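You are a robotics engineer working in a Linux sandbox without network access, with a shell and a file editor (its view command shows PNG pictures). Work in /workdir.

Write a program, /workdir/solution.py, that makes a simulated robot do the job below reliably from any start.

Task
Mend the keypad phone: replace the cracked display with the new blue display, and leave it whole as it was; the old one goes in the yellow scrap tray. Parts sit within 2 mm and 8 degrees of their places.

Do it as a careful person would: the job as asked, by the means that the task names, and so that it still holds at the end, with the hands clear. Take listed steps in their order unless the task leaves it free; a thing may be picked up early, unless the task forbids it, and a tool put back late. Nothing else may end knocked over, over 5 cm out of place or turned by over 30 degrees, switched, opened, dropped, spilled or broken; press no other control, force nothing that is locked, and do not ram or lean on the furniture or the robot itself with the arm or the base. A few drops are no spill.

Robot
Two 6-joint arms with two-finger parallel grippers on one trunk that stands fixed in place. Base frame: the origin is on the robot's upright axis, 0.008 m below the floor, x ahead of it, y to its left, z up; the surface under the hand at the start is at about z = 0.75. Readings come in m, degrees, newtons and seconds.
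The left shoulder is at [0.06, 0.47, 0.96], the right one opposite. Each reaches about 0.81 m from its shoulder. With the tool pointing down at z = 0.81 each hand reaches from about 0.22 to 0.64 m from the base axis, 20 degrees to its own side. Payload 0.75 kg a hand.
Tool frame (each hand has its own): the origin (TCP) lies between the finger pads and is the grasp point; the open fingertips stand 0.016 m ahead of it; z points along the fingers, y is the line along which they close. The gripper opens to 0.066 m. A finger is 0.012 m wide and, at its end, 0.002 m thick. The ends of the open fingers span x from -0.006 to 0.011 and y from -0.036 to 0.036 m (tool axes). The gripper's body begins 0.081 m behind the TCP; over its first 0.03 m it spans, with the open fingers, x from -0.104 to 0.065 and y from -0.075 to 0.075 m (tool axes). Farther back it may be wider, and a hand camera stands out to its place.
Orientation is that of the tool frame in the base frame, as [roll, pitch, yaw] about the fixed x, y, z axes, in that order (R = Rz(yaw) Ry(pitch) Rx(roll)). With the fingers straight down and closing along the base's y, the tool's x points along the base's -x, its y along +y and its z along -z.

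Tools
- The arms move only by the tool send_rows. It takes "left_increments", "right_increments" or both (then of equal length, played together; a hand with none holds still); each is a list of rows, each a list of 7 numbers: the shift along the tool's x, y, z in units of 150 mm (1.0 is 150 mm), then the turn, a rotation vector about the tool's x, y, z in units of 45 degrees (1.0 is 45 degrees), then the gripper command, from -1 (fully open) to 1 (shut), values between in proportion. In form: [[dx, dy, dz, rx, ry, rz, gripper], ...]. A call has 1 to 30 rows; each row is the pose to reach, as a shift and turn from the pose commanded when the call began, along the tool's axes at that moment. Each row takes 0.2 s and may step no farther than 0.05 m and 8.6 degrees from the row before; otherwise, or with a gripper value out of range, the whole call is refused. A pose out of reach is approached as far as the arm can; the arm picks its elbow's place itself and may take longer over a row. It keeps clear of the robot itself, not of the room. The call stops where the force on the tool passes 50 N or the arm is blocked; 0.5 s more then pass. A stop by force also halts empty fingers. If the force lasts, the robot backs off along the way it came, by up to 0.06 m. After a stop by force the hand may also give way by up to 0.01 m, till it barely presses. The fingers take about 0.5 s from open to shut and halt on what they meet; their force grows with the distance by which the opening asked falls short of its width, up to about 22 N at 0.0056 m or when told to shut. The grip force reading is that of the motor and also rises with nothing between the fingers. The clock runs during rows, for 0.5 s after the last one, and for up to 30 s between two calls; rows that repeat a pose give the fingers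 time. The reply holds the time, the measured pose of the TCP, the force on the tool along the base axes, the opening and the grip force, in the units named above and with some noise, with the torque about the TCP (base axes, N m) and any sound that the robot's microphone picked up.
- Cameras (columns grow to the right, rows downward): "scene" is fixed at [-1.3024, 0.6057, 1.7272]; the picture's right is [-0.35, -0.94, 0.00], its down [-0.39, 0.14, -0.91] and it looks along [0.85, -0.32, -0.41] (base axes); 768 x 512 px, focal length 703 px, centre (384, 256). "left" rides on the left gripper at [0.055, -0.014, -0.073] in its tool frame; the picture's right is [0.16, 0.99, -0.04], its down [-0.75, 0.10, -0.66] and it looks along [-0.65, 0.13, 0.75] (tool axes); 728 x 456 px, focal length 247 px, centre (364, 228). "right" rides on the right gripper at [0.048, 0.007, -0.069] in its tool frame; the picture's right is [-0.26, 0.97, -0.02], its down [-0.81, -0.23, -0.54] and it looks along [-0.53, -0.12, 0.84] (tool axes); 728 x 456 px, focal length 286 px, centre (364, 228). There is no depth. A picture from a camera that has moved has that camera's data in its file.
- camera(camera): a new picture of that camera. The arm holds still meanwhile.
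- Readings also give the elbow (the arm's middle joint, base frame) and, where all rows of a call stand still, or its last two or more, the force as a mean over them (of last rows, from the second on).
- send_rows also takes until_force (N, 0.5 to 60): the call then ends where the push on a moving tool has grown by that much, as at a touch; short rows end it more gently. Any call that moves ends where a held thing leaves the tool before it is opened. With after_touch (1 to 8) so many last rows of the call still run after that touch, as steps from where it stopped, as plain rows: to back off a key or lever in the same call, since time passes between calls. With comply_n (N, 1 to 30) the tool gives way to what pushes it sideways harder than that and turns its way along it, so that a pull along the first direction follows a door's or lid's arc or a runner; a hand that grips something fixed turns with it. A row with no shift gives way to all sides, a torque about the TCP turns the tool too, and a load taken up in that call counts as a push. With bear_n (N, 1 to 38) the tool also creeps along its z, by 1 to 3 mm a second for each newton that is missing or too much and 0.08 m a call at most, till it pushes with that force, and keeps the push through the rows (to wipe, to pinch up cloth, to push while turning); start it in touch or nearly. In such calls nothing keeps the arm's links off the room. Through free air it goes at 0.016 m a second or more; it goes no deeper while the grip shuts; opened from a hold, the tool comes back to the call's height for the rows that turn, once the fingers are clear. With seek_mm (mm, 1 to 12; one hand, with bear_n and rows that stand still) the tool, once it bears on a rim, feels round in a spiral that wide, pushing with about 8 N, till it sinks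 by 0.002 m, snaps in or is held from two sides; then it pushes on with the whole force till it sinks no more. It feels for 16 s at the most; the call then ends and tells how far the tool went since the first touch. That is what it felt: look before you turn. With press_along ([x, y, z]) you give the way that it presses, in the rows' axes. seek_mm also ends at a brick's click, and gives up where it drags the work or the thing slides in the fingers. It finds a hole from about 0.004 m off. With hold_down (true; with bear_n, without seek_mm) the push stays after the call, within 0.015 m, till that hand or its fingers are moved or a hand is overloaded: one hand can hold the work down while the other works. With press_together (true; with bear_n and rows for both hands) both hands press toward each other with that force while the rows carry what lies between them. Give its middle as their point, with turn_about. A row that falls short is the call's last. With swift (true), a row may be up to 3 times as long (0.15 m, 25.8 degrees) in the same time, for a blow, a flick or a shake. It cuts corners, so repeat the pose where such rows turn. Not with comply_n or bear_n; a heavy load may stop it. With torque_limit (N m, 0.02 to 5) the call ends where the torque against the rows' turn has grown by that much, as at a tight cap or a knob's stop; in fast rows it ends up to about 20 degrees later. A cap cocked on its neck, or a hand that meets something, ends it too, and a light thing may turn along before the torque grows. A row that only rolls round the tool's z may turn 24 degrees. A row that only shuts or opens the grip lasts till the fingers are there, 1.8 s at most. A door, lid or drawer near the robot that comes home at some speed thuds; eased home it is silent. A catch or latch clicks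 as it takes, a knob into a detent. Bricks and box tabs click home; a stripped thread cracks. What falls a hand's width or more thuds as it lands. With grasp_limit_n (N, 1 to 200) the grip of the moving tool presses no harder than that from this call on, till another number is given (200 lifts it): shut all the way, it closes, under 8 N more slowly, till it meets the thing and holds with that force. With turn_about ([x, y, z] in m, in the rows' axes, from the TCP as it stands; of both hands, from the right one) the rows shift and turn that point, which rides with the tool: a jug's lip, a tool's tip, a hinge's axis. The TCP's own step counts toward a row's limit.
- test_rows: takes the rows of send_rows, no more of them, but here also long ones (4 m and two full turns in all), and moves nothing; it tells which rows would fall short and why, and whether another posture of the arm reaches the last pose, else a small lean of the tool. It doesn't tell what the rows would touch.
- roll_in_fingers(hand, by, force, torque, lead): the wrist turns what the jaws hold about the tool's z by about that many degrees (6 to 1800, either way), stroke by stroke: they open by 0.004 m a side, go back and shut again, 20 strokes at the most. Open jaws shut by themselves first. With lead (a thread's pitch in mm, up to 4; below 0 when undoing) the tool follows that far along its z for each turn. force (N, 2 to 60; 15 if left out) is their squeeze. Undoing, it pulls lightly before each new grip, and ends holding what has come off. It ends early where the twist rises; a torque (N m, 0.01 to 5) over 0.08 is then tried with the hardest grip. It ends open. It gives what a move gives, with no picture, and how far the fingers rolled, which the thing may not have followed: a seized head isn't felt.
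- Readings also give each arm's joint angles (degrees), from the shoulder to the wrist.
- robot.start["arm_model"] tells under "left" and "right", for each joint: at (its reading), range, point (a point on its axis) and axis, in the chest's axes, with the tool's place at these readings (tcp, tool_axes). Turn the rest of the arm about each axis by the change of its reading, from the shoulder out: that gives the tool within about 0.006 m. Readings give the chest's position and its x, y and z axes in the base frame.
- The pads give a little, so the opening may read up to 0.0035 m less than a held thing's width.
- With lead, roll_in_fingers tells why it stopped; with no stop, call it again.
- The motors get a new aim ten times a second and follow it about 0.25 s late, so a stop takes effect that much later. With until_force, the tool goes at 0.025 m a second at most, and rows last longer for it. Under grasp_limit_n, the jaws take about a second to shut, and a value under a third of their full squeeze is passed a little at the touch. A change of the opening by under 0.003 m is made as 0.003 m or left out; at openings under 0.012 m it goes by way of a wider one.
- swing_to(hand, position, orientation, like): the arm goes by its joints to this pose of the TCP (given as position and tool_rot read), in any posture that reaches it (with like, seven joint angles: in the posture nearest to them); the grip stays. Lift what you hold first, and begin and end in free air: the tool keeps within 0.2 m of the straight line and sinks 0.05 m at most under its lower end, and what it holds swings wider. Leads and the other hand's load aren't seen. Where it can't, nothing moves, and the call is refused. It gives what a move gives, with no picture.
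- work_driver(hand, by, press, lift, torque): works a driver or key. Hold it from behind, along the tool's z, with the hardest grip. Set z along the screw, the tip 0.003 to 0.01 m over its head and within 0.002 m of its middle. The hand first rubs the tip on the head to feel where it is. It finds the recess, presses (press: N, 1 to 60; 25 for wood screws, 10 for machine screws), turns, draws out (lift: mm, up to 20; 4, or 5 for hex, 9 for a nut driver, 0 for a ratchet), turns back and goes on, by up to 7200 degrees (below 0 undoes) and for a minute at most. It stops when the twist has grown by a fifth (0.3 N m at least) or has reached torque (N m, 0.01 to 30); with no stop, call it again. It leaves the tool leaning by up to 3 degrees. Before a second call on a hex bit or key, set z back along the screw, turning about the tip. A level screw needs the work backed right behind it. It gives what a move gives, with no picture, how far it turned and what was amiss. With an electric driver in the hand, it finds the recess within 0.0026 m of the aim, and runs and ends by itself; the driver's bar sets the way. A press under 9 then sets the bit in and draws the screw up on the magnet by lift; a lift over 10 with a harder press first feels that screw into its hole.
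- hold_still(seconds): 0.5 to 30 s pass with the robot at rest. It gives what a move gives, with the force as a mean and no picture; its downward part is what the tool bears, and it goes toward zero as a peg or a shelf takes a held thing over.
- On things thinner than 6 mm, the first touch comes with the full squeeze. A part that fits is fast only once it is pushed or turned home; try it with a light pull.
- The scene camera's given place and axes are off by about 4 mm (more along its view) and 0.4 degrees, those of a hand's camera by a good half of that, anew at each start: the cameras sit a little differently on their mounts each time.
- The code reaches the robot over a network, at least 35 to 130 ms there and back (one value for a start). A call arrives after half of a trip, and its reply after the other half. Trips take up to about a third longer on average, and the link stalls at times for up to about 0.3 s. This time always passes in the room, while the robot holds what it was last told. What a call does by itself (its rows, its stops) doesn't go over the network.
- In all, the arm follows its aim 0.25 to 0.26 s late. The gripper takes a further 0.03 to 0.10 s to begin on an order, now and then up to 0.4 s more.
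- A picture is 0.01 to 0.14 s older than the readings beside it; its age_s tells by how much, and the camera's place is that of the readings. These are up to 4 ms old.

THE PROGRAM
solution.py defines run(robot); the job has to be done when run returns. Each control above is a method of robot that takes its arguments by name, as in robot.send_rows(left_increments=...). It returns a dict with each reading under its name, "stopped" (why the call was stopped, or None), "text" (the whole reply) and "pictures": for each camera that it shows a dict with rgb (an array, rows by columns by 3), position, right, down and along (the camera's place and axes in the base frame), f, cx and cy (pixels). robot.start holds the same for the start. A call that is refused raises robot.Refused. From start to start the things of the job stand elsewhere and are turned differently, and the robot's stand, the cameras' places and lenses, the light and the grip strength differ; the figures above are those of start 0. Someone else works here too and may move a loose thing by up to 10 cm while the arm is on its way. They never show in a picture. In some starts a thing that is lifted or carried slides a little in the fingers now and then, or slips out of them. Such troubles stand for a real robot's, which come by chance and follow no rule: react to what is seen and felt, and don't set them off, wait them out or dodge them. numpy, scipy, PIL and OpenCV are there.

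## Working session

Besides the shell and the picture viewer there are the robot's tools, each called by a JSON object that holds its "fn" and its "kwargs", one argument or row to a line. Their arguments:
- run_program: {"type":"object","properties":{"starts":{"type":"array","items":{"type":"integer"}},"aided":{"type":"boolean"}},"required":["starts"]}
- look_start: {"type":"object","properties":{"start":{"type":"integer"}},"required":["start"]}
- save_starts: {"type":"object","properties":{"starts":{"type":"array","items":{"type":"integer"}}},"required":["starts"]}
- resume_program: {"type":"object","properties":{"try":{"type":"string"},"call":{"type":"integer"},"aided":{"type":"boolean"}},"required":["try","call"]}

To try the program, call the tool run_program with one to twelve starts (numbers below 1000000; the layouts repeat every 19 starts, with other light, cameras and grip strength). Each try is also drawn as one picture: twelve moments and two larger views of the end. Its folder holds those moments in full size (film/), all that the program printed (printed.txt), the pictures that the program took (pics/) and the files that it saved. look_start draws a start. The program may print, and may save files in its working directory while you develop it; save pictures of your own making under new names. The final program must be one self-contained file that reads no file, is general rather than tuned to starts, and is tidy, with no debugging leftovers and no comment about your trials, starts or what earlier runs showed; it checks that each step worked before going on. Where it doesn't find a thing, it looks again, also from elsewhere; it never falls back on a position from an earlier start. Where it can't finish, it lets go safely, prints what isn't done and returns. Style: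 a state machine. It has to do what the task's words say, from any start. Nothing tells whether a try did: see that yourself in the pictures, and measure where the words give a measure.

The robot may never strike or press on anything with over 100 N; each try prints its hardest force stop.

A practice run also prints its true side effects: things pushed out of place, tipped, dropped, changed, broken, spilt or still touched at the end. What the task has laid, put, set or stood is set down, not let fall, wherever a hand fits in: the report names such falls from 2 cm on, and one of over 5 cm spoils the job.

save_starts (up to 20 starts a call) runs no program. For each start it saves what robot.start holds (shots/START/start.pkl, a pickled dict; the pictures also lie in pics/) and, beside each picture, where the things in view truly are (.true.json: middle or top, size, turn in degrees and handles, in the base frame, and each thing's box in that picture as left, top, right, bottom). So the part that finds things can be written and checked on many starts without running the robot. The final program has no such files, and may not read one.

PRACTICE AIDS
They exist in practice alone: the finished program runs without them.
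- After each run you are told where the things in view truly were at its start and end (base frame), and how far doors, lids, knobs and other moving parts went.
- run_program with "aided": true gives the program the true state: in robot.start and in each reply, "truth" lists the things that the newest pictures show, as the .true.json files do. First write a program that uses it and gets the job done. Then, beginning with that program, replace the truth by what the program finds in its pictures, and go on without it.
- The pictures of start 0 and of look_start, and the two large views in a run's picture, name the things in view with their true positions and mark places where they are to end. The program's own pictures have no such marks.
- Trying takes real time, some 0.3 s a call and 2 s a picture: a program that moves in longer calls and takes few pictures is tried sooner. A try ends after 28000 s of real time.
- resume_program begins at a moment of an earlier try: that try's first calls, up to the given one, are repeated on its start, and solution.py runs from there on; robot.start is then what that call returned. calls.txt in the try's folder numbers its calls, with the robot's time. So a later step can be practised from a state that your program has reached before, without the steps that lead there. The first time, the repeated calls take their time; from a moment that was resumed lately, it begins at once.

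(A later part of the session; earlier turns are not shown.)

```bash
cd /workdir && cat src/a_geom.py src/b_shapes.py src/c_things.py src/d_view.py
```

```text
import contextlib
import copy
import enum
import itertools
import re

import cv2
import numpy as np
from scipy.spatial.transform import Rotation

MM = 0.001
DEG = np.pi / 180


class Setback(Exception):
    """A step did not work out, but may be tried again."""


class NoWay(Setback):
    """A move was left out, since the arm can't make it."""


# ---------------------------------------------------------------- geometry
# Poses are 4 x 4 matrices; most helpers also take whole stacks of them.

inv = np.linalg.inv
norm = np.linalg.norm


def pose(axes=np.eye(3), origin=np.zeros(3)):
    axes, origin = np.asarray(axes, float), np.asarray(origin, float)
    out = np.zeros(np.broadcast_shapes(axes.shape[:-2], origin.shape[:-1]) + (4, 4))
    out[..., :3, :3], out[..., :3, 3], out[..., 3, 3] = axes, origin, 1
    return out


def rotation(vector):
    vector = np.asarray(vector, float)
    return Rotation.from_rotvec(vector.reshape(-1, 3)).as_matrix().reshape(vector.shape + (3,))


def square_axes(rows):
    return Rotation.from_matrix(np.array(rows, float).T).as_matrix()


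def shift(x=0.0, y=0.0, z=0.0):
    return pose(origin=[x, y, z])


def spin(x=0.0, y=0.0, z=0.0):
    return pose(rotation([x, y, z]))


def origin_of(frame):
    return frame[..., :3, 3]


def yaw_of(frame):
    return np.arctan2(frame[1, 0], frame[0, 0])


def tilt_of(frame):
    return np.arccos(np.clip(frame[2, 2], -1, 1))


def levelled(frame):
    return shift(*origin_of(frame)) @ spin(z=yaw_of(frame))


def carried(frame, points):
    return points @ np.swapaxes(frame[..., :3, :3], -1, -2) + frame[..., None, :3, 3]


def nudged(frame, step):
    """The frame shifted by step[:3] and turned about its own origin by step[3:]."""
    return pose(rotation(step[..., 3:]) @ frame[..., :3, :3], origin_of(frame) + step[..., :3])


def gap(start, goal):
    """The step that nudges start onto goal."""
    turn = Rotation.from_matrix(goal[:3, :3] @ start[:3, :3].T).as_rotvec()
    return np.concatenate([origin_of(goal) - origin_of(start), turn])


def wrapped(angle):
    return (angle + np.pi) % (2 * np.pi) - np.pi


def robust_fit(misses, values, spread, width, rounds):
    """Values that bring misses(values), in pixels, near zero.

    Misses far beyond width are ignored; each value is expected within its spread of zero.
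    """
    for _ in range(rounds):
        miss = misses(values)
        slope = np.stack([(misses(values + 1e-3 * d) - miss) * 1e3 for d in np.diag(spread)])
        weighted = slope * 4 / (1 + (miss / width) ** 2) ** 2
        values = values - spread * np.linalg.solve(weighted @ slope.T + np.eye(len(values)),
                                                   weighted @ miss + values / spread)
    return values


# ---------------------------------------------------------------- what the things look like
# Proportions in nominal mm; the true size is measured anew each time. A thing's frame lies
# in the middle of its top, with x toward the earpiece and z up.

# Weights on log(red, green, blue) that rise from a mark's surroundings to the mark.
RED = (1.3, -1.3, 0.0)
GREEN = (-1.6, 1.6, 0.0)
BLUE = (-1.3, 0.0, 1.3)
GOLD = (1.3, 0.0, -1.3)
PALE = (2.4, -1.2, 0.0)
WHITE = (1.6, -1.8, 1.4)
DARK = (-0.8, -0.8, -0.8)
BLACK = (1.0, -2.5, 0.0)


class Outline:
    """A rounded rectangle. With a wall it is a solid (> 0) or a hole (< 0) that deep."""

    def __init__(self, x, y, z, length, width, radius, hue, wall=0.0):
        angles = (np.arange(4)[:, None] + np.linspace(0, 1, 7)).ravel() * np.pi / 2
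        outward = np.stack([np.cos(angles), np.sin(angles), 0 * angles], 1)
        corners = np.repeat([(1, 1, 0), (-1, 1, 0), (-1, -1, 0), (1, -1, 0)], 7, axis=0)
        ring = corners * [length / 2 - radius, width / 2 - radius, 0] + radius * outward + [x, y, z]
        closed = np.hstack([ring, outward])[np.r_[:len(ring), 0]]
        way = np.r_[0, np.cumsum(norm(np.diff(closed[:, :3], axis=0), axis=1))]
        count = 2 * int(np.sqrt(length + width) * 2.2)
        stops = (np.arange(count) + 0.5) * way[-1] / count
        samples = np.stack([np.interp(stops, way, column) for column in closed.T], 1)
        self.points, self.outward = samples[:, :3] * MM, samples[:, 3:]
        self.ring, self.hue, self.wall = ring * MM, hue, wall * MM


def disc(x, y, z, radius, hue):
    return Outline(x, y, z, 2 * radius, 2 * radius, radius, hue)


def less(hue):
    return tuple(-weight for weight in hue)


class Shape:
    """Points along edges that show in a picture."""

    def __init__(self, points, along, hues, walls):
        self.points, self.along, self.hues, self.walls = points, along, hues, walls

    @classmethod
    def of(cls, outlines):
        counts = [len(o.points) for o in outlines]
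        return cls(np.vstack([o.points for o in outlines]),
                   np.cross([0, 0, 1], np.vstack([o.outward for o in outlines])),
                   np.repeat([o.hue for o in outlines], counts, axis=0),
                   np.repeat([o.wall for o in outlines], counts))

    def fields(self):
        return self.points, self.along, self.hues, self.walls

    def __add__(self, other):
        return Shape(*map(np.concatenate, zip(self.fields(), other.fields())))

    def __getitem__(self, chosen):
        return Shape(*(field[chosen] for field in self.fields()))

    def scaled(self, scale):
        return Shape(self.points * scale, self.along, self.hues, self.walls * scale[2])

    def moved(self, frame):
        return Shape(carried(frame, self.points), self.along @ frame[:3, :3].T, self.hues, self.walls)

    def seen_from(self, eye):
        """The edge points: at the foot of each wall that faces the eye, else at its top."""
        facing = np.sum((eye[..., None, :] - self.points) * np.cross(self.along, [0, 0, 1]), -1)
        return self.points - ((facing * self.walls > 0) * np.abs(self.walls))[..., None] * [0, 0, 1]


PLATE = Shape.of([Outline(0, 0, -11.3, 169.7, 105.2, 6.4, BLACK, 8.5)])
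HOLDER = PLATE[np.abs(PLATE.points[:, 1]) > 36 * MM] + Shape.of(
    [disc(x, y, -9.7, 3.8, PALE) for x in (-75.7, 75.7) for y in (-43.4, 43.4)])
CLOSED_CASE = Shape.of([Outline(0, 0, 10, 126, 51.6, 8.8, RED, 11),
                        Outline(25.7, 0, 9.3, 38.2, 35.6, 2.9, less(RED), -0.8),
                        Outline(-32.4, 0, 9.3, 44.7, 38.6, 2.1, less(RED), -0.8)])
KEYPAD_POCKET = Shape.of([Outline(-33.7, 0, 0, 50, 43.4, 0.5, GREEN, -2)] + [
    disc(x, y, -1.6, 2.5, RED) for x in (-15.6, -25.6, -34.2, -42.8, -51.4) for y in (-13.1, 0, 13.1)])
GLASS = np.stack(np.mgrid[-9:16, -12:13, :1], -1)[:, :, 0] * MM
ROUND_DISPLAY = Outline(0, 0, 0, 62, 50, 8, GOLD).points
HOLDER_SIZE = np.array([170, 105, 10]) * MM
TABLE_LEVEL = -21.5 * MM


class Part:
    """A loose part of the phone.

    key gives the hue, middle and breadth of a patch on it; seat is the part's place along and above the body's top;
    the fingertips go depth below its top, and it begins to engage rim above its seat.
    """

    def __init__(self, name, scale, outlines, key, size, seat, depth, rim, clicks=False, grasp_at=0):
        self.name, self.clicks, self.shape = name, clicks, Shape.of(outlines).scaled(scale)
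        unit = scale * MM
        self.key, self.size = (key[0], key[1] * unit, key[2] * MM), size * unit
        self.depth, self.rim, self.grasp_at = depth * unit[2], rim * unit[2], grasp_at * unit[0]
        self.seat = shift(seat[0] * unit[0], 0, seat[1] * unit[2])
        self.seated = self.shape.moved(self.seat)
        self.frame = self.rests_on = None
        self.shape.tag = name  #DEV

    def grasp(self, lean, quarters=0, aside=0):
        """The hand in the part's frame: leaning about the line of the pinch, turned, and off the middle."""
        between = shift(self.grasp_at, 0, 4.9 * MM * abs(np.sin(lean)) - self.depth)
        off = np.roll([aside * self.size[0] / 5, 0], quarters)
        return shift(*off) @ between @ spin(z=quarters * np.pi / 2) @ spin(y=-lean) @ DOWN

    def corners(self, frame):
        return carried(frame, self.size * list(itertools.product((-0.5, 0.5), (-0.5, 0.5), (-1, 0))))


def make_parts(scale):
    cover = Part("front cover", scale,
                 [Outline(0, 0, 0, 126, 51.65, 9.2, RED, 10),
                  Outline(25.4, 0, 0.5, 38.4, 35.05, 2.4, less(RED), -1.6),
                  Outline(-32.7, 0, 0.5, 46.1, 40.15, 2.3, less(RED), -1.6)],
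                 key=(RED, (-2, 0, 0), 20), size=(126, 52, 10), seat=(-0.5, 10),
                 depth=5.5, rim=3, clicks=True, grasp_at=10)
    keypad = Part("keypad", scale,
                  [Outline(15.5, 13.1, 0, 7.9, 10.1, 2.6, GREEN), Outline(15.5, -13.1, 0, 7.9, 10.1, 2.6, RED),
                   Outline(-11.5, 0, 0, 5.3, 3.7, 1.5, DARK), Outline(-20, 0, 0, 5.3, 3.7, 1.8, DARK)],
                  key=(RED, (15.5, -13.1, 0), 8), size=(54, 42, 11), seat=(-31, 9.45), depth=7.7, rim=2)
    clamp = Part("display clamp", scale,
                 [Outline(0, 0, 0, 50.2, 44.2, 1.7, PALE), Outline(2.6, 0, 0, 38.5, 35.3, 0.5, less(PALE), -0.4),
                  Outline(29.4, 0, 1.2, 4, 13, 1.9, GOLD)],
                 key=(GOLD, (29.4, 0, 1.2), 4), size=(66, 44, 6), seat=(22.9, 5.8), depth=4, rim=4.4, clicks=True)
    strip = Outline(-20.6, 0, 0, 4.8, 30.1, 0.3, GOLD)
    display = dict(size=(46, 38, 6), seat=(22.8, 4.4), depth=3, rim=2)
    old = Part("cracked display", scale,
               [strip, Outline(2.4, 0, 0, 38.1, 35.1, 0.3, less(PALE)), Outline(0, 0, 0, 46.2, 38, 0.5, WHITE)],
               key=(GOLD, (-20.6, 0, 0), 5), **display)
    new = Part("new display", scale, [strip, Outline(2.4, 0, 0, 38.1, 35.1, 0.3, BLUE)],
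               key=(BLUE, (2.4, 0, 0), 35), **display)
    cover.rests_on, clamp.rests_on = keypad, new
    return cover, keypad, clamp, old, new


# ---------------------------------------------------------------- pictures

LOG_FLOOR = 12      # added to grey levels before their logarithm is taken


class Sighting:
    """Where a shape was fitted, the share of it in view, and the share of that which matched."""

    def __init__(self, frame, in_view, matched):
        self.frame, self.in_view, self.matched = frame, in_view, matched

    def __bool__(self):
        return bool(self.in_view > 0.4 and self.matched > 0.55)


class View:
    """One picture of a hand camera."""

    def __init__(self, arm, picture):
        self.arm, self.opening = arm, arm.opening
        self.joints = arm.solve(camera_frame(picture) @ inv(arm.mount), arm.joints)
        self.rgb = cv2.GaussianBlur(np.asarray(picture["rgb"], np.float32), (0, 0), 0.6)
        self.log = np.log(self.rgb + LOG_FLOOR)
        self.focal = picture["f"]
        self.centre = np.array([picture["cx"], picture["cy"]]) - 0.5
        self.refresh()

    def refresh(self):
        """Take over the arm's present calibration, and mask the fingers."""
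        self.hand = self.arm.hand_at(self.joints)
        self.eye = self.hand @ self.arm.eye_in_hand()
        self.clear = np.zeros(self.rgb.shape[:2], np.float32)
        self.clear[4:-4, 4:-4] = 1
        for side in (1, -1):
            self.mask(carried(self.hand, finger_corners(self.opening, side, 75 * MM)))

    def mask(self, points):
        hull = cv2.convexHull(np.clip(self.project(points), -3000, 3000).astype(np.int32))
        cv2.fillConvexPoly(self.clear, hull, 0)
        cv2.polylines(self.clear, [hull], True, 0, 7)

    def project(self, points, eye=None):
        local = carried(inv(self.eye if eye is None else eye), points)
        return self.centre + self.focal * local[..., :2] / np.maximum(local[..., 2:], MM)

    def cast(self, pixels, height):
        """Where the rays through these pixels meet a level plane."""
        rays = np.c_[(pixels - self.centre) / self.focal, np.ones(len(pixels))] @ self.eye[:3, :3].T
        return origin_of(self.eye) + rays * (height - self.eye[2, 3]) / np.minimum(rays[:, 2:], -1e-3)

    @staticmethod
    def sample(image, pixels):
        flat = pixels.reshape(-1, 2).astype(np.float32)
        sheet = np.resize(flat, (len(flat) // 1024 + 1, 1024, 2))
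        values = cv2.remap(image, sheet, None, cv2.INTER_LINEAR, borderMode=cv2.BORDER_REPLICATE)
        return values.reshape((-1,) + image.shape[2:])[:len(flat)].reshape(pixels.shape[:-1] + image.shape[2:])

    def colours(self, points):
        """Which of the points are in view, and the logarithms of their red, green and blue."""
        pixels = self.project(points)
        return self.sample(self.clear, pixels) > 0.99, np.moveaxis(self.sample(self.log, pixels), -1, 0)

    def glass(self, frame):
        """How streaky and how blue a display's glass looks."""
        seen, (red, _, blue) = self.colours(carried(frame, GLASS))
        if not seen.any():
            return 0.0, 0.0
        streaks = cv2.morphologyEx(cv2.blur(red, (2, 2)), cv2.MORPH_TOPHAT, np.ones((7, 7), np.uint8))
        return np.percentile(streaks[seen], 90), np.median((blue - red)[seen])

    def trace(self, shape, frame):
        """The shape's edge points, their pixels, and the outward direction at each."""
        eye = inv(frame) @ self.eye
        points = shape.seen_from(origin_of(eye))
        pixels = self.project(points, eye)
        along = self.project(points + shape.along * MM, eye) - pixels
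        outward = along[..., ::-1] * [-1, 1] / (norm(along, axis=-1, keepdims=True) + 1e-9)
        return points, pixels, outward

    def likeness(self, shape, frames, slack):
        """For each frame, the mean contrast across the shape's edges, slack pixels to each side."""
        _, pixels, outward = self.trace(shape, frames)
        step = self.sample(self.log, pixels - slack * outward) - self.sample(self.log, pixels + slack * outward)
        contrast = np.clip(np.sum(step * shape.hues, -1), -0.3, 1)
        return np.where(self.sample(self.clear, pixels) > 0.5, contrast, 0.15).mean(-1)

    def edges(self, shape, frame, slack):
        """The true edges within slack pixels of the shape's, and how many of these are in view."""
        points, pixels, outward = self.trace(shape, frame)
        way = np.arange(-2 * slack - 6, 2 * slack + 7) / 2
        line = pixels[:, None] + way[:, None] * outward[:, None]
        beside = outward[:, None, ::-1] * [-1, 1]
        colour = sum(self.sample(self.rgb, line + k * beside) for k in (-1, 0, 1)) / 3
        level = np.sum(np.log(colour + LOG_FLOOR) * shape.hues[:, None], -1)
        step = (level[:, 3:-9] - level[:, 9:-3]) * (1 - 0.5 * (way[6:-6] / slack) ** 2)
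        best = step.argmax(1) + 6
        near = colour[np.arange(len(best))[:, None], best[:, None] + np.arange(-5, 6)]
        change = np.sum((near[:, 2:] - near[:, :-2]) * (near[:, 8:9] - near[:, 2:3]), -1)
        change = np.maximum(change - 0.4 * change[:, 2:-2].max(1, keepdims=True), 0) + 1e-9
        offset = way[best] + change @ np.arange(-2, 2.5, 0.5) / change.sum(1)
        visible = self.sample(self.clear, pixels) > 0.99
        sharp = visible & (step.max(1) > 0.22)
        return Edges(self, points[sharp], (pixels + offset[:, None] * outward)[sharp], outward[sharp]), visible.sum()

    def fit(self, shape, guess, spread, slacks=(8, 5, 3, 2, 2)):
        """Fit a shape near a guess; spread holds the expected errors: across, in height, in tilt, in yaw."""
        spread = np.array(spread)[[0, 0, 1, 2, 2, 3]]
        step = np.zeros(6)
        for slack in slacks:
            edges, visible = self.edges(shape, nudged(guess, step), slack)
            step = robust_fit(lambda s: edges.misses(inv(nudged(guess, s)) @ self.eye),
                              step, spread, slack ** 1.3 / 3, 3)
        frame = nudged(guess, step)
        hits = np.sum(np.abs(edges.misses(inv(frame) @ self.eye)) < 1)
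        return Sighting(frame, visible / len(shape.points), hits / max(visible, 1))

    def search(self, shape, key, heights, near, radius, spread):
        """Look for a level shape. key gives the hue, middle and breadth of a patch on it."""
        hue, anchor, breadth = key
        span = int(1.8 * breadth * self.focal / max(self.eye[2, 3] - max(heights), 0.06)) + 4
        response = cv2.morphologyEx(cv2.blur(self.log @ np.float32(hue), (3, 3)), cv2.MORPH_TOPHAT,
                                    np.ones((span, span), np.uint8)) * self.clear
        pixels = np.argwhere(response > 0.15)[np.argsort(-response[response > 0.15]), ::-1]
        turns = rotation(np.arange(0, 360, 5)[:, None] * [0, 0, DEG])
        order = np.argsort(np.arange(len(shape.points)) * 0.618034 % 1)
        leads = []
        for height in heights:
            spots = self.cast(pixels, height)
            spots = spots[norm(spots[:, :2] - near[:2], axis=1) < radius]
            if not len(spots):
                continue
            cells = np.round(spots[:, :2] / (3 * MM)) @ [1, 1000]
            spots = spots[np.sort(np.unique(cells, return_index=True)[1])[:1500]]
            frames = pose(turns, spots[:, None] - turns @ anchor).reshape(-1, 4, 4)
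            for count, kept in ((10, 3000), (40, 200), (len(order), 1)):
                distance = norm(origin_of(frames) - origin_of(self.eye), axis=1)
                slack = np.maximum(2 * MM * self.focal / distance, 1.8)[:, None, None]
                score = self.likeness(shape[order[:count]], frames, slack)
                frames = frames[np.argsort(-score)[:kept]]
            leads.append((score.max(), frames[0]))
        leads.sort(key=lambda lead: -lead[0])
        found = [self.fit(shape, frame, spread, (5, 4, 3, 2, 2)) for _, frame in leads[:3]]
        return max(found, key=lambda s: (bool(s), s.matched * s.in_view ** 0.3), default=None)


class Edges:
    """Points of a shape, with the edges that were found for them in a view."""

    def __init__(self, view, points, pixels, outward):
        self.view, self.points, self.pixels, self.outward = view, points, pixels, outward

    def misses(self, eye, scale=1.0):
        return np.sum((self.view.project(self.points * scale, eye) - self.pixels) * self.outward, -1)


def camera_frame(picture):
    return pose(square_axes([picture["right"], picture["down"], picture["along"]]), picture["position"])


def finger_corners(opening, side, length):
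    """A finger's far, inner edge from above down to the tip, and its near, outer edge back up."""
    far, near, outer = np.array([(-4.9, -0.13, 0), (4.9, -0.13, 0), (4.9, 2.0, 0)]) * MM
    corners = np.array([far + np.multiply((-0.35, 0.095, -1), length), far, near,
                        outer, outer + np.multiply((0.205, 0.43, -1), length)])
    return (corners + [0, opening / 2, 0]) * [1, side, 1]


def finger_shape(opening):
    points, along = [], []
    for side in (1, -1):
        corners = finger_corners(opening, side, 20 * MM)
        for first in (0, 1, 3):
            edge = corners[first + 1] - corners[first]
            points += [corners[first] + share * edge for share in np.linspace(0.15, 0.85, 10)]
            along += [-side * edge / norm(edge)] * 10
    return Shape(np.array(points), np.array(along), np.tile(DARK, (60, 1)), np.zeros(60))
```

```bash
cd /workdir && cat src/e_arm.py src/f_table.py
```

```text
# ---------------------------------------------------------------- an arm

JOINTS = [0, 1, 3, 4, 5, 6]
FULL_OPENING = 0.066
TIP = shift(3.0 * MM, 0, 15.1 * MM)          # the hand's frame: between the very ends of the fingers
DOWN = spin(y=np.pi)
GRIPPER_CORNERS = np.array([(-107, 0, -110), (62, 0, -110), (35, 75, -110), (35, -75, -110)]) * MM
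TRUNK_FRONT, TRUNK_TOP = 0.175, 0.84
# Calibration: joint offsets, sag under gravity, and the camera's error on its mount.
CALIBRATION_SPREAD = np.array([2 * DEG] * 6 + [1 * DEG] * 3 + [3 * MM] * 3 + [0.3 * DEG] * 3)
# A joint comes to rest about DROOP off its aim, and short of it by PLAY in the direction it was going.
DROOP = np.radians([0, 0.7, -0.2, 0, 0.1, 0])
PLAY = np.radians([0.13, 0.8, 0.25, 0.22, 0.2, 0.2])
STIFFNESS = np.array([150, 300, 250, 100, 200, 10])     # N m per radian
# Turns per metre of rise for the joints that an upright move would leave idle within their play.
IDLE_TURNS = np.radians([16, 0, -40, 0, 0, 24])
RUN_UP = 14 * MM
STEP = 2 * MM


def box_edges(low, high):
    """Points along the edges of a box."""
    grid = np.array(list(itertools.product(*map(np.linspace, low, high, np.int32((high - low) / 0.02) + 2))))
    return grid[np.sum((grid == low) | (grid == high), axis=1) >= 2]


class Arm:
    """Kinematics, calibration and basic moves. Poses are those of the fingertips, as they truly are."""

    def __init__(self, robot, name, sounds):
        self.robot, self.name, self.sounds = robot, name, sounds
        start = robot.start
        model = start["arm_model"][name]
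        chest = pose(square_axes(start["chest axes"]), start["chest position"])
        axes = np.array(model["axis"])[JOINTS] @ chest[:3, :3].T
        self.axes = axes / norm(axes, axis=1, keepdims=True)
        self.pivots = carried(chest, np.array(model["point"])[JOINTS])
        self.limits = np.radians(model["range"])[JOINTS]
        self.zero = np.radians(model["at"])[JOINTS]
        self.rest = chest @ pose(square_axes(model["tool_axes"]), model["tcp"]) @ TIP
        self.wrist = carried(inv(self.rest), self.pivots[4:5])
        self.length = norm(self.pivots[2] - self.pivots[1]) + norm(self.pivots[4] - self.pivots[2])
        self.calibration, self.base = np.zeros(15), np.eye(4)
        self.joints = self.zero
        self.read(start)
        self.aim, self.grip, self.droop = self.joints, -1.0, DROOP
        self.goal = self.foot = self.rise = self.give = None
        self.mount = inv(self.forward(self.joints)) @ camera_frame(start["pictures"][name])

    # Kinematics

    def forward(self, joints):
        turns = rotation((joints - self.zero)[..., None] * self.axes)
        links = pose(turns, self.pivots - np.einsum("...ij,...j->...i", turns, self.pivots))
        hand = self.rest
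        for joint in range(5, -1, -1):
            hand = links[..., joint, :, :] @ hand
        return hand

    def jacobian(self, joints):
        hands = self.forward(joints + 1e-5 * np.eye(7, 6))
        turns = Rotation.from_matrix(hands[:6, :3, :3] @ hands[6, :3, :3].T).as_rotvec()
        return np.hstack([origin_of(hands[:6]) - origin_of(hands[6]), turns]).T * 1e5

    def solve(self, hand, joints):
        for _ in range(30):
            error = gap(self.forward(joints), hand)
            if np.abs(error).max() < 1e-6:
                break
            slope = self.jacobian(joints)
            step = np.linalg.solve(slope.T @ slope + 1e-4 * np.eye(6), slope.T @ error)
            joints = joints + step * min(1, 0.25 / (np.abs(step[:5]).max() + 1e-9))
        return np.append(joints[:5], wrapped(joints[5]))

    def sag(self, joints, calibration):
        levers = np.sin(np.cumsum(joints[..., [1, 2, 4]], -1))
        moments = levers @ [[0.7, 0, 0], [0.5, 1, 0], [0.1, 0.2, 1]]
        return calibration[:6] + (moments * calibration[6:9]) @ np.eye(6)[[1, 2, 4]]

    def hand_at(self, joints):
        return self.base @ self.forward(joints + self.sag(joints, self.calibration))

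    def joints_for(self, hand, near=None):
        near = self.joints if near is None else near
        true = self.solve(inv(self.base) @ hand, near)
        return true - self.sag(true - self.sag(true, self.calibration), self.calibration)

    def eye_in_hand(self, calibration=None):
        calibration = self.calibration if calibration is None else calibration
        return nudged(self.mount, calibration[..., 9:])

    @property
    def hand(self):
        return self.hand_at(self.joints)

    @property
    def shoulder(self):
        return carried(self.base, self.pivots)[1]

    def spare_reach(self, hand):
        return self.length - norm(carried(hand, self.wrist)[..., 0, :] - self.shoulder, axis=-1)

    def strain(self, hands):
        """How awkward each of these poses is for fine work; infinite where it can't be done."""
        outward = (origin_of(hands) - self.shoulder)[..., :2]
        twist = np.abs(wrapped(np.arctan2(-hands[..., 1, 0], -hands[..., 0, 0])
                               - np.arctan2(outward[..., 1], outward[..., 0])))
        spare = self.spare_reach(hands)
        clear = carried(hands, GRIPPER_CORNERS)[..., 0].min(-1) > TRUNK_FRONT + 15 * MM
        return np.where(clear & (spare > 20 * MM) & (twist < 163 * DEG),
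                        (40 * MM / np.maximum(spare, MM)) ** 2 + (1 + hands[..., 0, 0]), np.inf)

    def boxes(self):
        """The low and high corners of boxes round the hand's fingers, camera, rail, motor, bracket and wrist."""
        half, eye = self.opening / MM / 2, origin_of(self.mount) / MM
        return np.array([[(-23, -half - 26, -92), (18, half + 26, -50)], [eye - 12, eye + (12, 12, 5)],
                         [(-22, -75, -111), (18, 75, -91)], [(-42, -16, -150), (10, 16, -111)],
                         [(-113, -21, -146), (-50, 21, -105)], [(-28, -28, -235), (26, 28, -150)]]) * MM

    def elbow_room(self, hands, other, floor):
        """For each pose, how far the hand stays from the other hand, from the trunk and above a floor."""
        points = carried(hands, np.vstack([box_edges(*box) for box in self.boxes()]))
        theirs = carried(inv(other.hand), points)
        gaps = [np.maximum(low - theirs, theirs - high).max(-1) for low, high in other.boxes()]
        trunk = np.maximum(points[..., 0] - TRUNK_FRONT, points[..., 2] - TRUNK_TOP)
        if hands.ndim == 2: print('    room', np.min(gaps) / MM // 1, trunk.min() / MM // 1, (points[..., 2].min() - floor) / MM // 1)  #DEV
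        return np.min(gaps + [trunk - 5 * MM, points[..., 2] - floor], axis=(0, -1))

    def way_beside(self, other, point, floor):
        """Poses that bring the fingertips in from the side and down on a point under the other hand, or None."""
        angles = list(itertools.product(range(-90, 91, 10), range(-60, -34, 5), range(-30, 31, 15)))
        ends = pose(Rotation.from_euler("ZYZ", angles, degrees=True).as_matrix(), point) @ DOWN
        ends = ends[self.spare_reach(ends) > 20 * MM]
        stops = np.array([(0, 130, 30), (0, 85, 25), (0, 40, 22), (0, 0, 20), (0, 0, 0)]) * MM
        stops = pose(origin=stops * [1, np.sign(self.shoulder[1]), 1])
        rooms = np.min([self.elbow_room(stop @ ends, other, floor) for stop in stops], axis=0)
        options = []
        for end, room in zip(ends[rooms > 0], rooms[rooms > 0]):
            joints = self.joints_for(end)
            free = np.min(np.diff(self.limits)[:, 0] / 2 - np.abs(joints - self.limits.mean(1)))
            margins = np.array([room / (3 * MM), free / DEG - 1, joints[4] / DEG / 3 - 3, 15 - abs(joints[3]) / DEG / 10])
            if margins.min() > 0:
                options.append((np.sum(margins ** -2), end))
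        for _, end in sorted(options, key=lambda option: option[0])[:40]:
            aims = np.array([self.joints_for(stop @ end) - self.droop for stop in (*stops, shift(z=-8 * MM))])
            if self.allowed(self.rows(self.forward(self.aim), self.forward(aims))):
                print('    brace', np.round(Rotation.from_matrix((end @ DOWN)[:3, :3]).as_euler('ZYZ', degrees=True) * [1, -1, 1] + [180, 0, 180] + 180) % 360 - 180, 'cost %.2f' % _, 'rank', sum(o[0] < _ for o in options), np.round(self.joints_for(end) / DEG)); self.elbow_room(end, other, floor)  #DEV
                return stops @ end
        return None

    # Talking to the robot

    def read(self, reply):
        name = self.name
        axes = Rotation.from_euler("xyz", reply[name + "_tool_rot"], degrees=True).as_matrix()
        self.joints = self.solve(pose(axes, reply[name + "_position"]) @ TIP,
                                 np.radians(reply[name + "_joint angles"])[JOINTS])
        self.force = np.array(reply[name + "_contact_force"])
        self.opening = reply[name + "_grip_width"]

    def listen(self, reply):
        self.sounds += re.findall("snap|pop", str(reply.get("heard")))

    def look(self):
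        reply = self.robot.camera(camera=self.name)
        self.listen(reply)
        return View(self, reply["pictures"][self.name])

    def rows(self, start, hands):
        steps = TIP @ inv(start) @ hands @ inv(TIP)
        turns = Rotation.from_matrix(steps[:, :3, :3]).as_rotvec() / (45 * DEG)
        return {self.name + "_increments": np.c_[origin_of(steps) / 0.15, turns, [self.grip] * len(steps)].tolist()}

    def allowed(self, rows):
        return "every row is in reach" in self.robot.test_rows(**rows)["text"]

    def send(self, hands, aim):
        """Run through these poses, one a row; the last belongs to the joint angles aim."""
        last = self.forward(self.aim)
        for chunk in np.array_split(np.array(hands), (len(hands) + 21) // 22):
            if not self.allowed(self.rows(last, chunk)):
                self.aim = self.solve(last, self.joints)
                raise NoWay(f"the {self.name} arm can't reach there")
            reply = self.robot.send_rows(**self.rows(last, chunk))
            self.read(reply)
            self.listen(reply)
            if reply["stopped"] or "out of reach" in reply["text"]:
                self.aim = self.joints
                raise Setback(f"the {self.name} arm was stopped: {reply['stopped'] or 'out of reach'}")
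            last = chunk[-1]
        self.aim = aim

    # Moves

    def steer(self, *aims):
        """Run through these joint aims, one a row; a long step is cut into several."""
        rows = []
        for last, aim in zip((self.aim,) + aims, aims):
            step = gap(self.forward(last), self.forward(aim))
            rows.extend(np.linspace(last, aim, int(max(norm(step[:3]) / 0.04, norm(step[3:]) / (7 * DEG))) + 2)[1:])
        self.send(self.forward(np.array(rows)), aims[-1])

    def glide(self, aim, pace):
        """Go straight to new joint aims, pace metres a row, turning the wrist the way its limits allow."""
        ends = origin_of(self.forward(np.array([self.aim, aim])))
        axes = self.forward(np.linspace(self.aim, aim, 21))[:, :3, :3]
        turn = 20 * Rotation.from_matrix(axes[1:] @ np.swapaxes(axes[:-1], 1, 2)).magnitude().max()
        count = int(max(norm(ends[1] - ends[0]) / pace, turn / (7 * DEG))) + 2
        hands = pose(self.forward(np.linspace(self.aim, aim, count))[:, :3, :3], np.linspace(*ends, count))
        self.send(list(hands[1:]) + [hands[-1]], aim)

    def go(self, hand, pace=0.03):
        """Go to a pose, to within a few mm."""
        if self.spare_reach(hand) < 5 * MM:
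            raise NoWay(f"the {self.name} arm can't reach there")
        goal = self.joints_for(hand)
        aim = goal - self.droop + np.clip(goal - self.joints, -PLAY, PLAY)
        self.glide(np.clip(aim, self.limits[:, 0] + DEG, self.limits[:, 1] - DEG), pace)

    def set_fingers(self, opening):
        self.grip = float(np.clip(1 - 2 * opening / FULL_OPENING, -1, 1))
        self.steer(*[self.aim] * 4)

    # Fine moves, along the upright line through a goal

    def aim_at(self, goal):
        self.goal, self.foot = goal, self.joints_for(goal)
        slope = self.jacobian(self.foot)
        self.give = slope[2] / STIFFNESS
        self.rise = IDLE_TURNS.copy()
        self.rise[[1, 3, 4]] = np.linalg.solve(slope[:3, [1, 3, 4]], [0, 0, 1] - slope[:3] @ IDLE_TURNS)
        if tilt_of(goal @ DOWN) > 35 * DEG or norm(slope[3:] @ self.rise) > 0.2 * DEG / MM:
            self.rise = np.linalg.solve(slope, np.eye(6)[2])

    @property
    def height(self):
        return self.hand[2, 3] - self.goal[2, 3]

    @property
    def off_line(self):
        return norm(gap(self.hand, self.goal)[:2])

    def on_line(self, height, way):
        """The aim that brings the hand to this height, going up (way 1) or down (way -1)."""
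        return self.foot + height * self.rise - self.droop + way * PLAY * np.sign(self.rise)

    def settle(self, height, tolerance, engaged=-np.inf, tries=6):
        """Come down to this height, the same way each time, and learn the droop until the line is met.

        A hand that has got below the height engaged stays there.
        """
        for attempt in range(tries):
            if self.off_line > 5 * MM or abs(self.height - height) > RUN_UP:
                self.glide(self.on_line(height + RUN_UP, 1), 0.02)
            self.steer(*[self.on_line(height + share * RUN_UP, 1) for share in (0.3, 0.7, 1)],
                       *[self.on_line(height + share * RUN_UP, -1) for share in np.linspace(1, 0, 8)])
            error = self.joints - self.foot - height * self.rise
            self.droop = self.droop + np.clip(error, -DEG, DEG) * (0.7 if self.off_line > 1.5 * MM else 0.3)
            dbg('settle', self, height)  #DEV
            met = self.off_line < tolerance * (1 + attempt / tries) and abs(self.height - height) < 2 * MM
            if met or self.height < engaged:
                break

    def creep(self, height, force):
        """Go to this height in short steps, leaning straight on what is in the way with up to this force."""
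        way, effort = np.sign(height - self.height), 0.0
        while way * (height - self.height) > 0.6 * MM and effort < force + 5:
            start = self.height
            step = min(way * (height - start) / 2, STEP)
            self.steer(self.on_line(start + way * step, way) + way * effort * self.give)
            dbg('creep %.1f' % effort, self, start + way * step)  #DEV
            if way * (self.height - start) > 0.25 * MM:
                effort *= 0.8
            elif -way * self.force[2] < force:
                effort += 0.6 + min(effort / 2, 2.5)
            else:
                break

    def ease(self):
        """Take the push off the hand where it stands."""
        self.steer(self.joints - self.droop - 0.5 * PLAY * np.sign(self.rise))

    def vantage(self, point, distance, yaw, lean=0.0, roll=0.0):
        """A pose that shows the point between the fingertips; it leans back as far as reach demands."""
        eye = origin_of(self.eye_in_hand())
        ahead = eye + ([6 * MM, 0, 0] - eye) * (1 - distance / eye[2])
        hand = spin(z=yaw) @ spin(x=roll) @ spin(y=-lean) @ DOWN @ shift(*-ahead)
        axis = np.cross(point - self.shoulder, [0, 0, 1])
        for tilt in np.arange(0, 45, 2) * DEG:
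            leaning = pose(rotation(axis / norm(axis) * tilt), point) @ hand
            if self.spare_reach(leaning) > 25 * MM:
                break
        return leaning

    # Calibration

    def finger_edges(self, views):
        """The open fingers' outline, which stands out in the mean of several views."""
        mean = copy.copy(views[0])
        mean.rgb = np.mean([view.rgb for view in views], axis=0)
        mean.log, mean.clear = np.log(mean.rgb + LOG_FLOOR), np.ones_like(mean.clear)
        shape = finger_shape(mean.opening)
        offsets = np.array(list(itertools.product(range(-6, 7), range(-6, 7), range(-14, 15, 2)))) * MM
        frames = mean.eye @ pose(origin=offsets) @ inv(mean.eye) @ mean.hand
        guess = frames[mean.likeness(shape, frames, 2.0).argmax()]
        sighting = mean.fit(shape, guess, (3 * MM, 3 * MM, 0.4 * DEG, 0.4 * DEG), (3, 2, 2))
        if not sighting:
            raise Setback(f"the {self.name} camera doesn't show its fingers clearly")
        return mean.edges(shape, sighting.frame, 2)[0]

    def calibrate(self, views, frames, shape):
        """Adjust joints and camera until all views agree on one level shape. Gives its pose and growth."""
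        edges = [view.edges(shape, frame, 2)[0] for view, frame in zip(views, frames)]
        fingers = self.finger_edges(views)
        joints = np.array([view.joints for view in views])
        start = levelled(inv(self.base) @ frames[-1])

        def unpack(values):
            calibration, step, growth, wobble = np.split(values, [15, 19, 21])
            frame = nudged(start, np.r_[step[:3], 0, 0, step[3]])
            return calibration, frame, 1 + growth[[0, 0, 1]], wobble.reshape(-1, 6)

        def misses(values):
            calibration, frame, growth, wobble = unpack(values)
            eye = self.eye_in_hand(calibration)
            eyes = inv(frame) @ self.forward(joints + self.sag(joints, calibration) + wobble) @ eye
            return np.concatenate([e.misses(at, growth) for e, at in zip(edges, eyes)] + [fingers.misses(eye)])

        spread = np.r_[CALIBRATION_SPREAD, [0.1] * 6, [0.06 * DEG] * joints.size]
        values = np.r_[self.calibration, np.zeros(len(spread) - 15)]
        for width in (200, 1):
            values = robust_fit(misses, values, spread, width, 3)
        if np.median(np.abs(misses(values))) > 0.6:
            raise Setback(f"the views of the {self.name} camera don't agree")
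        self.calibration, frame, growth, _ = unpack(values)
        self.residual = np.median(np.abs(misses(values)))  #DEV
        self.base = np.eye(4)
        for view in views:
            view.refresh()
        return frame, growth


# ---------------------------------------------------------------- the table

CELL = 4 * MM
TRAY_SIZE = np.array([105, 80, 20]) * MM
TRAY_FLOOR = 4 * MM


def yellowness(red, green, blue):
    """1 for the tray's yellow, 0 for glare, -1 for any other colour."""
    yellow = (np.minimum(red, green) - blue > 0.35) & (np.abs(red - green - 0.15) < 0.3)
    return np.where(yellow, 1, np.where(red > np.log(245 + LOG_FLOOR), 0, -1))


def box_mean(cells, size, yaw):
    """For each cell, the mean over a box of this size and yaw around it."""
    reach = np.arange(-25, 26) * CELL
    local = np.stack(np.meshgrid(reach, reach, indexing="ij"), -1) @ spin(z=yaw)[:2, :2]
    box = np.all(np.abs(local) <= size[:2] / 2, -1)
    return cv2.filter2D(np.float32(cells), -1, np.float32(box) / box.sum(), borderType=cv2.BORDER_CONSTANT)


class Table:
    """A map of the table top: where it is bare, and where it is yellow."""

    def __init__(self, height):
        self.height = height
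        x, y = np.meshgrid(np.arange(0.18, 0.68, CELL), np.arange(-0.6, 0.6, CELL), indexing="ij")
        self.points = np.stack([x, y, np.full_like(x, height)], -1)
        self.forget()

    def forget(self):
        self.bare = np.zeros(self.points.shape[:2], bool)
        self.yellow = np.zeros(self.points.shape[:2])

    def colours(self, view, height):
        seen, colours = view.colours(self.points + [0, 0, height])
        steep = norm(self.points - origin_of(view.eye), axis=-1) < 1.7 * (view.eye[2, 3] - self.height)
        return seen & steep, colours

    def note_bare(self, view):
        seen, (red, green, _) = self.colours(view, 0)
        if seen.any():
            greenish = seen & (green - red > np.percentile((green - red)[seen], 85) - 0.11)
            self.bare |= greenish & (green > np.median(green[greenish]) - 0.7)

    def note_yellow(self, view):
        votes = []
        for height in (TRAY_FLOOR, TRAY_SIZE[2]):
            seen, colours = self.colours(view, height)
            votes.append(seen * yellowness(*colours))
        votes = np.min(votes, axis=0)
        self.yellow = np.where(votes != 0, votes, self.yellow)

    def top(self):
        """The cells within the outline of the largest stretch of bare table."""
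        outlines, _ = cv2.findContours(cv2.medianBlur(np.uint8(self.bare), 7), cv2.RETR_LIST, cv2.CHAIN_APPROX_SIMPLE)
        cells = np.zeros(self.bare.shape, np.uint8)
        if outlines:
            cv2.fillConvexPoly(cells, cv2.convexHull(max(outlines, key=cv2.contourArea)), 1)
        return cells > 0

    def under(self, frame, size):
        local = carried(inv(levelled(frame)), self.points)
        return np.all(np.abs(local[..., :2]) <= size[:2] / 2, -1)

    def tray(self):
        """The middle of the tray's floor, with x along its long side; None if it is not on the map."""
        yaws = np.arange(0, 180, 10) * DEG
        yellow = np.where(self.top(), self.yellow, -1)
        scores = np.array([box_mean(yellow, TRAY_SIZE, yaw) for yaw in yaws])
        if scores.max() < 0.3:
            return None
        turn, row, column = np.nonzero(scores > scores.max() - 0.04)
        yaw = np.angle(np.exp(2j * yaws[turn]).sum()) / 2
        return shift(*self.points[row, column].mean(0)) @ shift(z=TRAY_FLOOR) @ spin(z=yaw)

    def spots(self, size, taken):
        """Poses on the table at which a box of this size finds room."""
        free = (cv2.medianBlur(np.uint8(self.bare), 3) > 0) & self.top() & ~taken
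        return np.concatenate([pose(spin(z=yaw)[:3, :3], self.points[box_mean(free, size, yaw) > 0.999])
                               for yaw in np.arange(-90, 91, 15) * DEG])
```

```bash
cd /workdir && cat dev/hook.py dev/x0.py dev/x8.py dev/show.sh dev/judge.py | cut -c1-260
```

```text
# ======== DEV ONLY ========
import pickle, traceback, time
np.set_printoptions(precision=2, suppress=True, linewidth=200)
import builtins
DEVLOG=open('dev.txt','w')
def print(*a,**k):
    builtins.print(*a,file=DEVLOG,flush=True)
    if a and str(a[0]).startswith(('Setback','Not done','calls')): builtins.print(*a)
class Rec:
    def __init__(s,r): s.r=r; s.start=r.start; s.Refused=r.Refused; s.calls=[('start',{},s.slim(r.start))]; s.T={}; s.fits=[]; s.note(r.start); s.t0=time.time()
    def slim(s,rep):
        if not rep.get('pictures'): rep={k:v for k,v in rep.items() if k!='truth'}
        return {k:({c:{a:b for a,b in p.items() if a!='rgb'} for c,p in v.items()} if k=='pictures' else v) for k,v in rep.items()}
    def note(s,rep):
        if rep.get('pictures'):
            for t in rep.get('truth') or []: s.T[t['name']]=t
    def __getattr__(s,n):
        def f(**kw):
            rep=getattr(s.r,n)(**kw); s.calls.append((n,kw,s.slim(rep))); s.note(rep)
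            if n=='test_rows' and 'every row is' not in rep['text']: print('      test',rep['text'][:200])
            if rep.get('heard') or rep.get('stopped'): print('      #%d'%(len(s.calls)-1),'heard',rep.get('heard'),'stopped',rep.get('stopped'),[s.calls[-3][2].get(k[:-11]+'_contact_force') for k in kw if 'incr' in k])
            return rep
        return f
def fmt(g): return '['+' '.join(f'{x:.1f}' for x in g[:3]/MM)+' | '+' '.join(f'{x:.1f}' for x in g[3:]/DEG)+']'
def truths(*names):
    for n,t in REC.T.items():
        if any(k in n for k in names) and 'centre' in t: print('      truth',n,t['centre'],t['yaw'],t['tilt'],t['foot_top_z'])
def dbg(t,a,h): print('        .',len(REC.calls)-1,t,'%.1f'%(h/MM),fmt(gap(a.goal,a.hand)),a.force)
def dbg_fit(t,g,s): print('    #%d'%(len(REC.calls)-1),t,fmt(gap(np.eye(4),inv(g)@s.frame)),'view %.2f match %.2f'%(s.in_view,s.matched)); [f for f in REC.fits if f['frame'] is s.frame][-1]['use']=t
def enc(J,v):
    if isinstance(v,Arm): return ('@arm',v.name)
    if isinstance(v,Part): return ('@part',J.parts.index(v))
    if isinstance(v,enum.Enum): return ('@enum',type(v).__name__,v.name)
    if isinstance(v,Table): return ('@table',v.height,np.packbits(v.bare),v.yellow.astype(np.int8))
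    if isinstance(v,(list,tuple)): return type(v)(enc(J,x) for x in v)
    return v
def snapshot(J,s):
    return dict(state=s.name,job={k:enc(J,v) for k,v in vars(J).items() if k not in('robot','closed')},parts=[{k:v for k,v in vars(p).items() if k in('frame','tries')} for p in J.parts],
        arms={a.name:{k:copy.deepcopy(v) for k,v in vars(a).items() if k!='robot'} for a in J.arms})
def restore(blob):
    import zlib,base64
    start,call,S=pickle.loads(zlib.decompress(base64.b64decode(blob))); REC.start=start; REC.calls=[('start',{},start)]+[('skipped',{},{})]*call
    J=Job(REC); J.set_scale(S['job']['scale']); arms={a.name:a for a in J.arms}; parts=J.parts
    def dec(v):
        if isinstance(v,tuple) and v and isinstance(v[0],str):
            if v[0]=='@arm': return arms[v[1]]
            if v[0]=='@part': return parts[v[1]]
            if v[0]=='@enum': return globals()[v[1]][v[2]]
            if v[0]=='@table': t=Table(v[1]); t.bare=np.unpackbits(v[2])[:t.bare.size].reshape(t.bare.shape)>0; t.yellow=v[3]*1.0; return t
        return type(v)(dec(x) for x in v) if isinstance(v,(list,tuple)) else v
    vars(J).update({k:dec(v) for k,v in S['job'].items()})
    for p,d in zip(parts,S['parts']): vars(p).update(d)
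    for n,d in S['arms'].items(): vars(arms[n]).update(d)
    for a in J.arms: a.sounds=J.sounds
    J.resumed=State[S['state']]
    return J,State[S['state']]
def dbg_state(J,s):
    print('#%d'%(len(REC.calls)-1),s.name,J.todo[0][0].name if J.todo else ''); REC.extra.setdefault('snaps',{}).setdefault(len(REC.calls)-1,snapshot(J,s))
    if STOP and STOP(J,s): raise KeyboardInterrupt
STOP=None
def dbg_map(J):
    REC.extra.setdefault('maps',[]).append((J.table.bare.copy(),J.table.yellow.astype(np.int8)))
    if J.tray is not None: print('    tray',origin_of(J.tray)/MM,round(yaw_of(J.tray)/DEG))
_vi=View.__init__; _vf=View.fit
def vi(s,arm,p):
    global LASTVIEW
    _vi(s,arm,p); s.call=len(REC.calls)-1; LASTVIEW=s
def vf(s,shape,guess,spread,*a):
    r=_vf(s,shape,guess,spread,*a); REC.fits.append(dict(call=s.call,arm=s.arm.name,cal=s.arm.calibration,base=s.arm.base,opening=s.opening,joints=s.joints,shape=[np.float32(f) for f in shape.fields()],guess=guess,spread=spread,frame=r.frame,in_view=r.in_view,
View.__init__=vi; View.fit=vf
def run(robot):
    global REC
    REC=Rec(robot); REC.extra={}
    try: main(REC)
    except KeyboardInterrupt: pass
    except Exception as e: traceback.print_exc(file=DEVLOG); builtins.print('CRASH',repr(e))
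    print('calls',len(REC.calls),'pictures',sum(c[0]=='camera' for c in REC.calls),'real s',round(time.time()-REC.t0))
    pickle.dump(dict(calls=REC.calls,fits=REC.fits,**REC.extra),open('log.pkl','wb'))
def main(robot):
    Job(robot).run()
# full job with parts dropped at random points of their carries
CHANCE=0.5
def dropper(J,seed):
    rng=np.random.default_rng(seed); S=dict(left=None,done=set())
    travel=Job.travel; send=Arm.send
    def tr(s,goal,*a,**k):
        if s.holding() and len(s.todo) not in S['done']:
            S['done'].add(len(s.todo))
            if rng.random()<CHANCE and s.part is not s.clamp: S['left']=int(rng.integers(3,10+norm(gap(s.arm.hand,goal)[:3])/0.02))
        travel(s,goal,*a,**k)
    def sd(s,hands,aim):
        if S['left'] is None or s is not J.arm: return send(s,hands,aim)
        if S['left']>=min(len(hands),24):
            S['left']=max(S['left']-len(hands),0); return send(s,hands,aim)
        k=S['left']; S['left']=None
        hs=np.array((list(hands)+[hands[-1]]*2)[:k+2]); hs=np.concatenate([hs,hs[-1:],hs[-1:]])
        rows=s.rows(s.forward(s.aim),hs)
        for r in list(rows.values())[0][k:]: r[6]=1-2*(s.opening+8*MM)/FULL_OPENING
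        rep=s.robot.send_rows(**rows); s.read(rep); s.listen(rep); s.aim=s.solve(hs[-1],s.joints)
        s.look(); print('  DROP #%d'%(len(REC.calls)-1),J.part.name,'at',origin_of(inv(J.phone)@s.hand)/MM); truths(J.part.name[-6:] if J.part not in (J.old,J.new) else J.part.name[:3])
        s.grip=1-2*s.opening/FULL_OPENING; s.go(shift(z=8*MM)@s.hand); s.set_fingers(0)
        raise Setback('dropped')
    Job.travel=tr; Arm.send=sd
def main(robot):
    J=Job(robot); dropper(J,int(abs(robot.start['left_position'][0])*1e4+robot.start['pictures']['left']['f']*100)); J.run()
#!/bin/bash
grep -v '^        \.\|NEXT\|PLAN\| take \|cost\|LIFT\| body \[.*view' /workdir/runs/$1/dev.txt | cut -c1-${2:-130}
# judge.py RUNPREFIX : things that moved between looks while nobody held them, real slips, setbacks
exec(open('/workdir/dev/env.py').read())
for r in sorted(f for a in sys.argv[1:] for f in glob.glob(f'/workdir/runs/{a}*/log.pkl')):
    r=r.split('/')[-2]; L=Log(r); S=L.d.get('snaps',{}); last={}
    N=['red front cover','white keypad','steel display clamp','cracked display','new blue display']
    for i in [0]+L.cams:
        st=S[max([k for k in S if k<i] or [min(S)])]; cur=N[st['job']['todo'][0][0][1]] if st['job']['todo'] else None
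        for t in L.calls[i][2].get('truth') or []:
            n=t['name']
            if 'centre' not in t or not (n in N or n in('leaflet','yellow scrap tray','spare part board')) or abs(t['centre'][1])>0.45: continue
            c=np.array(t['centre'])
            if n in last and norm(c-last[n][1])>0.003 and (n!=cur or st['state']=='REACH'): print(r,n,last[n][0],i,(c-last[n][1])/MM,st['state'],cur)
            last[n]=(i,c)
        if st['state']!='REACH': last.pop(cur,None)
```

```bash
cd /workdir && grep -n -B400 "left the tool" runs/0[234]*/dev.txt 2>/dev/null | awk '/#[0-9]+ [A-Z_]+ /{last=$0} /stopped the held|stopped.*left the tool/ && /heard/{print last}' | sed 's/dev.txt-[0-9]*-//' ; cat dev/env.py | cut -c1-200
```

```text
runs/029_start14/#891 INSERT front cover
runs/030_start105/#385 INSERT keypad
runs/030_start105/#778 LIFT front cover
runs/030_start3/#319 SCRAP cracked display
runs/035_start102/#287 PARK cracked display
runs/035_start107/#366 INSERT new display
runs/035_start108/#673 INSERT front cover
runs/035_start108/#681 RECOVER front cover
runs/037_start112/#598 INSERT new display
runs/037_start118/#750 INSERT new display
runs/039_start116/#758 SCRAP cracked display
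runs/040_start124/#771 INSERT new display
runs/040_start124/#1295 INSERT front cover
runs/040_start128/#890 INSERT front cover
runs/040_start129/#718 INSERT new display
runs/040_start129/#1172 INSERT front cover
runs/040_start131/#738 INSERT display clamp
runs/040_start132/#610 PARK cracked display
import glob, pickle, json, time, sys, numpy as np, cv2
np.set_printoptions(precision=3, suppress=True, linewidth=200)
for _f in sorted(glob.glob('/workdir/src/[a-y]_*.py')): exec(compile(open(_f).read(),_f,'exec'))
class Fake:
    class Refused(Exception): pass
    def __init__(s,start): s.start=start
    def test_rows(s,**k): return {'text':'every row is in reach'}
def save(fn,ims,cols):
    ims=list(ims)
    while len(ims)%cols: ims.append(np.zeros_like(ims[0]))
    cv2.imwrite(fn,np.vstack([np.hstack(ims[i:i+cols]) for i in range(0,len(ims),cols)])[...,::-1])
def draw(v,items,size=500,margin=25,mask=True):
    """items: (shape, frame); crop around them, rotated 180"""
    P=[v.trace(s,f)[1] for s,f in items]; A=np.clip(np.vstack(P),0,[727,455]) if P else np.array([[150,0],[600,450]])
    c=(A.min(0)+A.max(0))/2; h=(A.max(0)-A.min(0)).max()/2+margin; k=size/2/h
    M=np.array([[-k,0,size/2+k*c[0]],[0,-k,size/2+k*c[1]]])
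    im=255*(v.rgb/255)**0.75
    if mask: im[...,2]+=(1-v.clear)*50
    im=cv2.warpAffine(np.clip(im,0,255).astype(np.uint8),M,(size,size),flags=cv2.INTER_CUBIC)
    for p,col in zip(P,[(0,255,255),(255,0,255),(255,255,0),(0,0,255)]*3):
        for q in p@M[:,:2].T+M[:,2]:
            if abs(q).max()<3000: cv2.circle(im,(int(q[0]*16),int(q[1]*16)),14,col,-1,cv2.LINE_AA,4)
    return im
def label(im,t): cv2.putText(im,t,(3,14),0,0.5,(255,255,0),1,cv2.LINE_AA); return im
def shot(s):
    d=pickle.load(open(f'/workdir/shots/{s}/start.pkl','rb')); T={}
    for f in glob.glob(f'/workdir/shots/{s}/pics/*.true.json'):
        j=json.load(open(f)); j=j if isinstance(j,list) else [v for v in j.values() if isinstance(v,list)][0]
        for t in j: T[t['name']]=t
    return d,T
def fmt(g): return ' '.join(f'{x:6.2f}' for x in np.r_[g[:3]/MM,g[3:]/DEG])
class Log:
    def __init__(s,run):
        s.dir=glob.glob(f'/workdir/runs/{run}')[0]; s.d=pickle.load(open(s.dir+'/log.pkl','rb')); s.calls=s.d['calls']; s.fits=s.d['fits']; s.start=s.calls[0][2]
        s.cams=[i for i,c in enumerate(s.calls) if c[0]=='camera']
    def file(s,i,h):
        fs=sorted([f for f in glob.glob(s.dir+'/pics/*.png') if '/000_' not in f],key=lambda f:int(f.split('/')[-1].split('_')[0]))
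        return fs[s.cams.index(i)-len(s.cams)] if i else f'{s.dir}/pics/000_{h}.png'
    def picture(s,i,h):
        p=dict(s.calls[i][2]['pictures'][h]); p['rgb']=cv2.imread(s.file(i,h))[...,::-1]; return p
    def view(s,i,h=None,cal=True):
        h=h or s.calls[i][1]['camera']; a=Arm(Fake(s.start),h,[]); a.read([c[2] for c in s.calls[:i+1] if h+'_position' in c[2]][-1])
        f=[f for f in s.fits if f['arm']==h]
        if cal and f: a.calibration=f[-1]['cal']; a.base=f[-1]['base']
        return View(a,s.picture(i,h))
    def fitview(s,f):
        v=s.view(f['call'],f['arm']); v.arm.calibration=f['cal']; v.arm.base=f['base']; v.refresh(); return v,Shape(*[np.float64(x) for x in f['shape']])
    def truth(s,i):
        T={}
        for c in s.calls[:i+1]:
            if c[2].get('pictures'):
                for t in c[2].get('truth') or []: T[t['name']]=t
        return T
def joints_log(L,h):
    a=Arm(Fake(L.start),h,[]); T=a.forward(a.joints); aim=a.joints; out=[]
    for i,(n,kw,rep) in enumerate(L.calls):
        if n!='send_rows' or h+'_increments' not in kw: continue
        r=np.array(kw[h+'_increments'][-1]); T=T@pose(rotation(r[3:6]*45*DEG),r[:3]*0.15); q0=a.joints; a.read(rep); aim=a.solve(T,a.joints)
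        out.append((i,a.joints/DEG,(a.joints-q0)/DEG,(aim-a.joints)/DEG,a.force,len(kw[h+'_increments'])))
    return out
```

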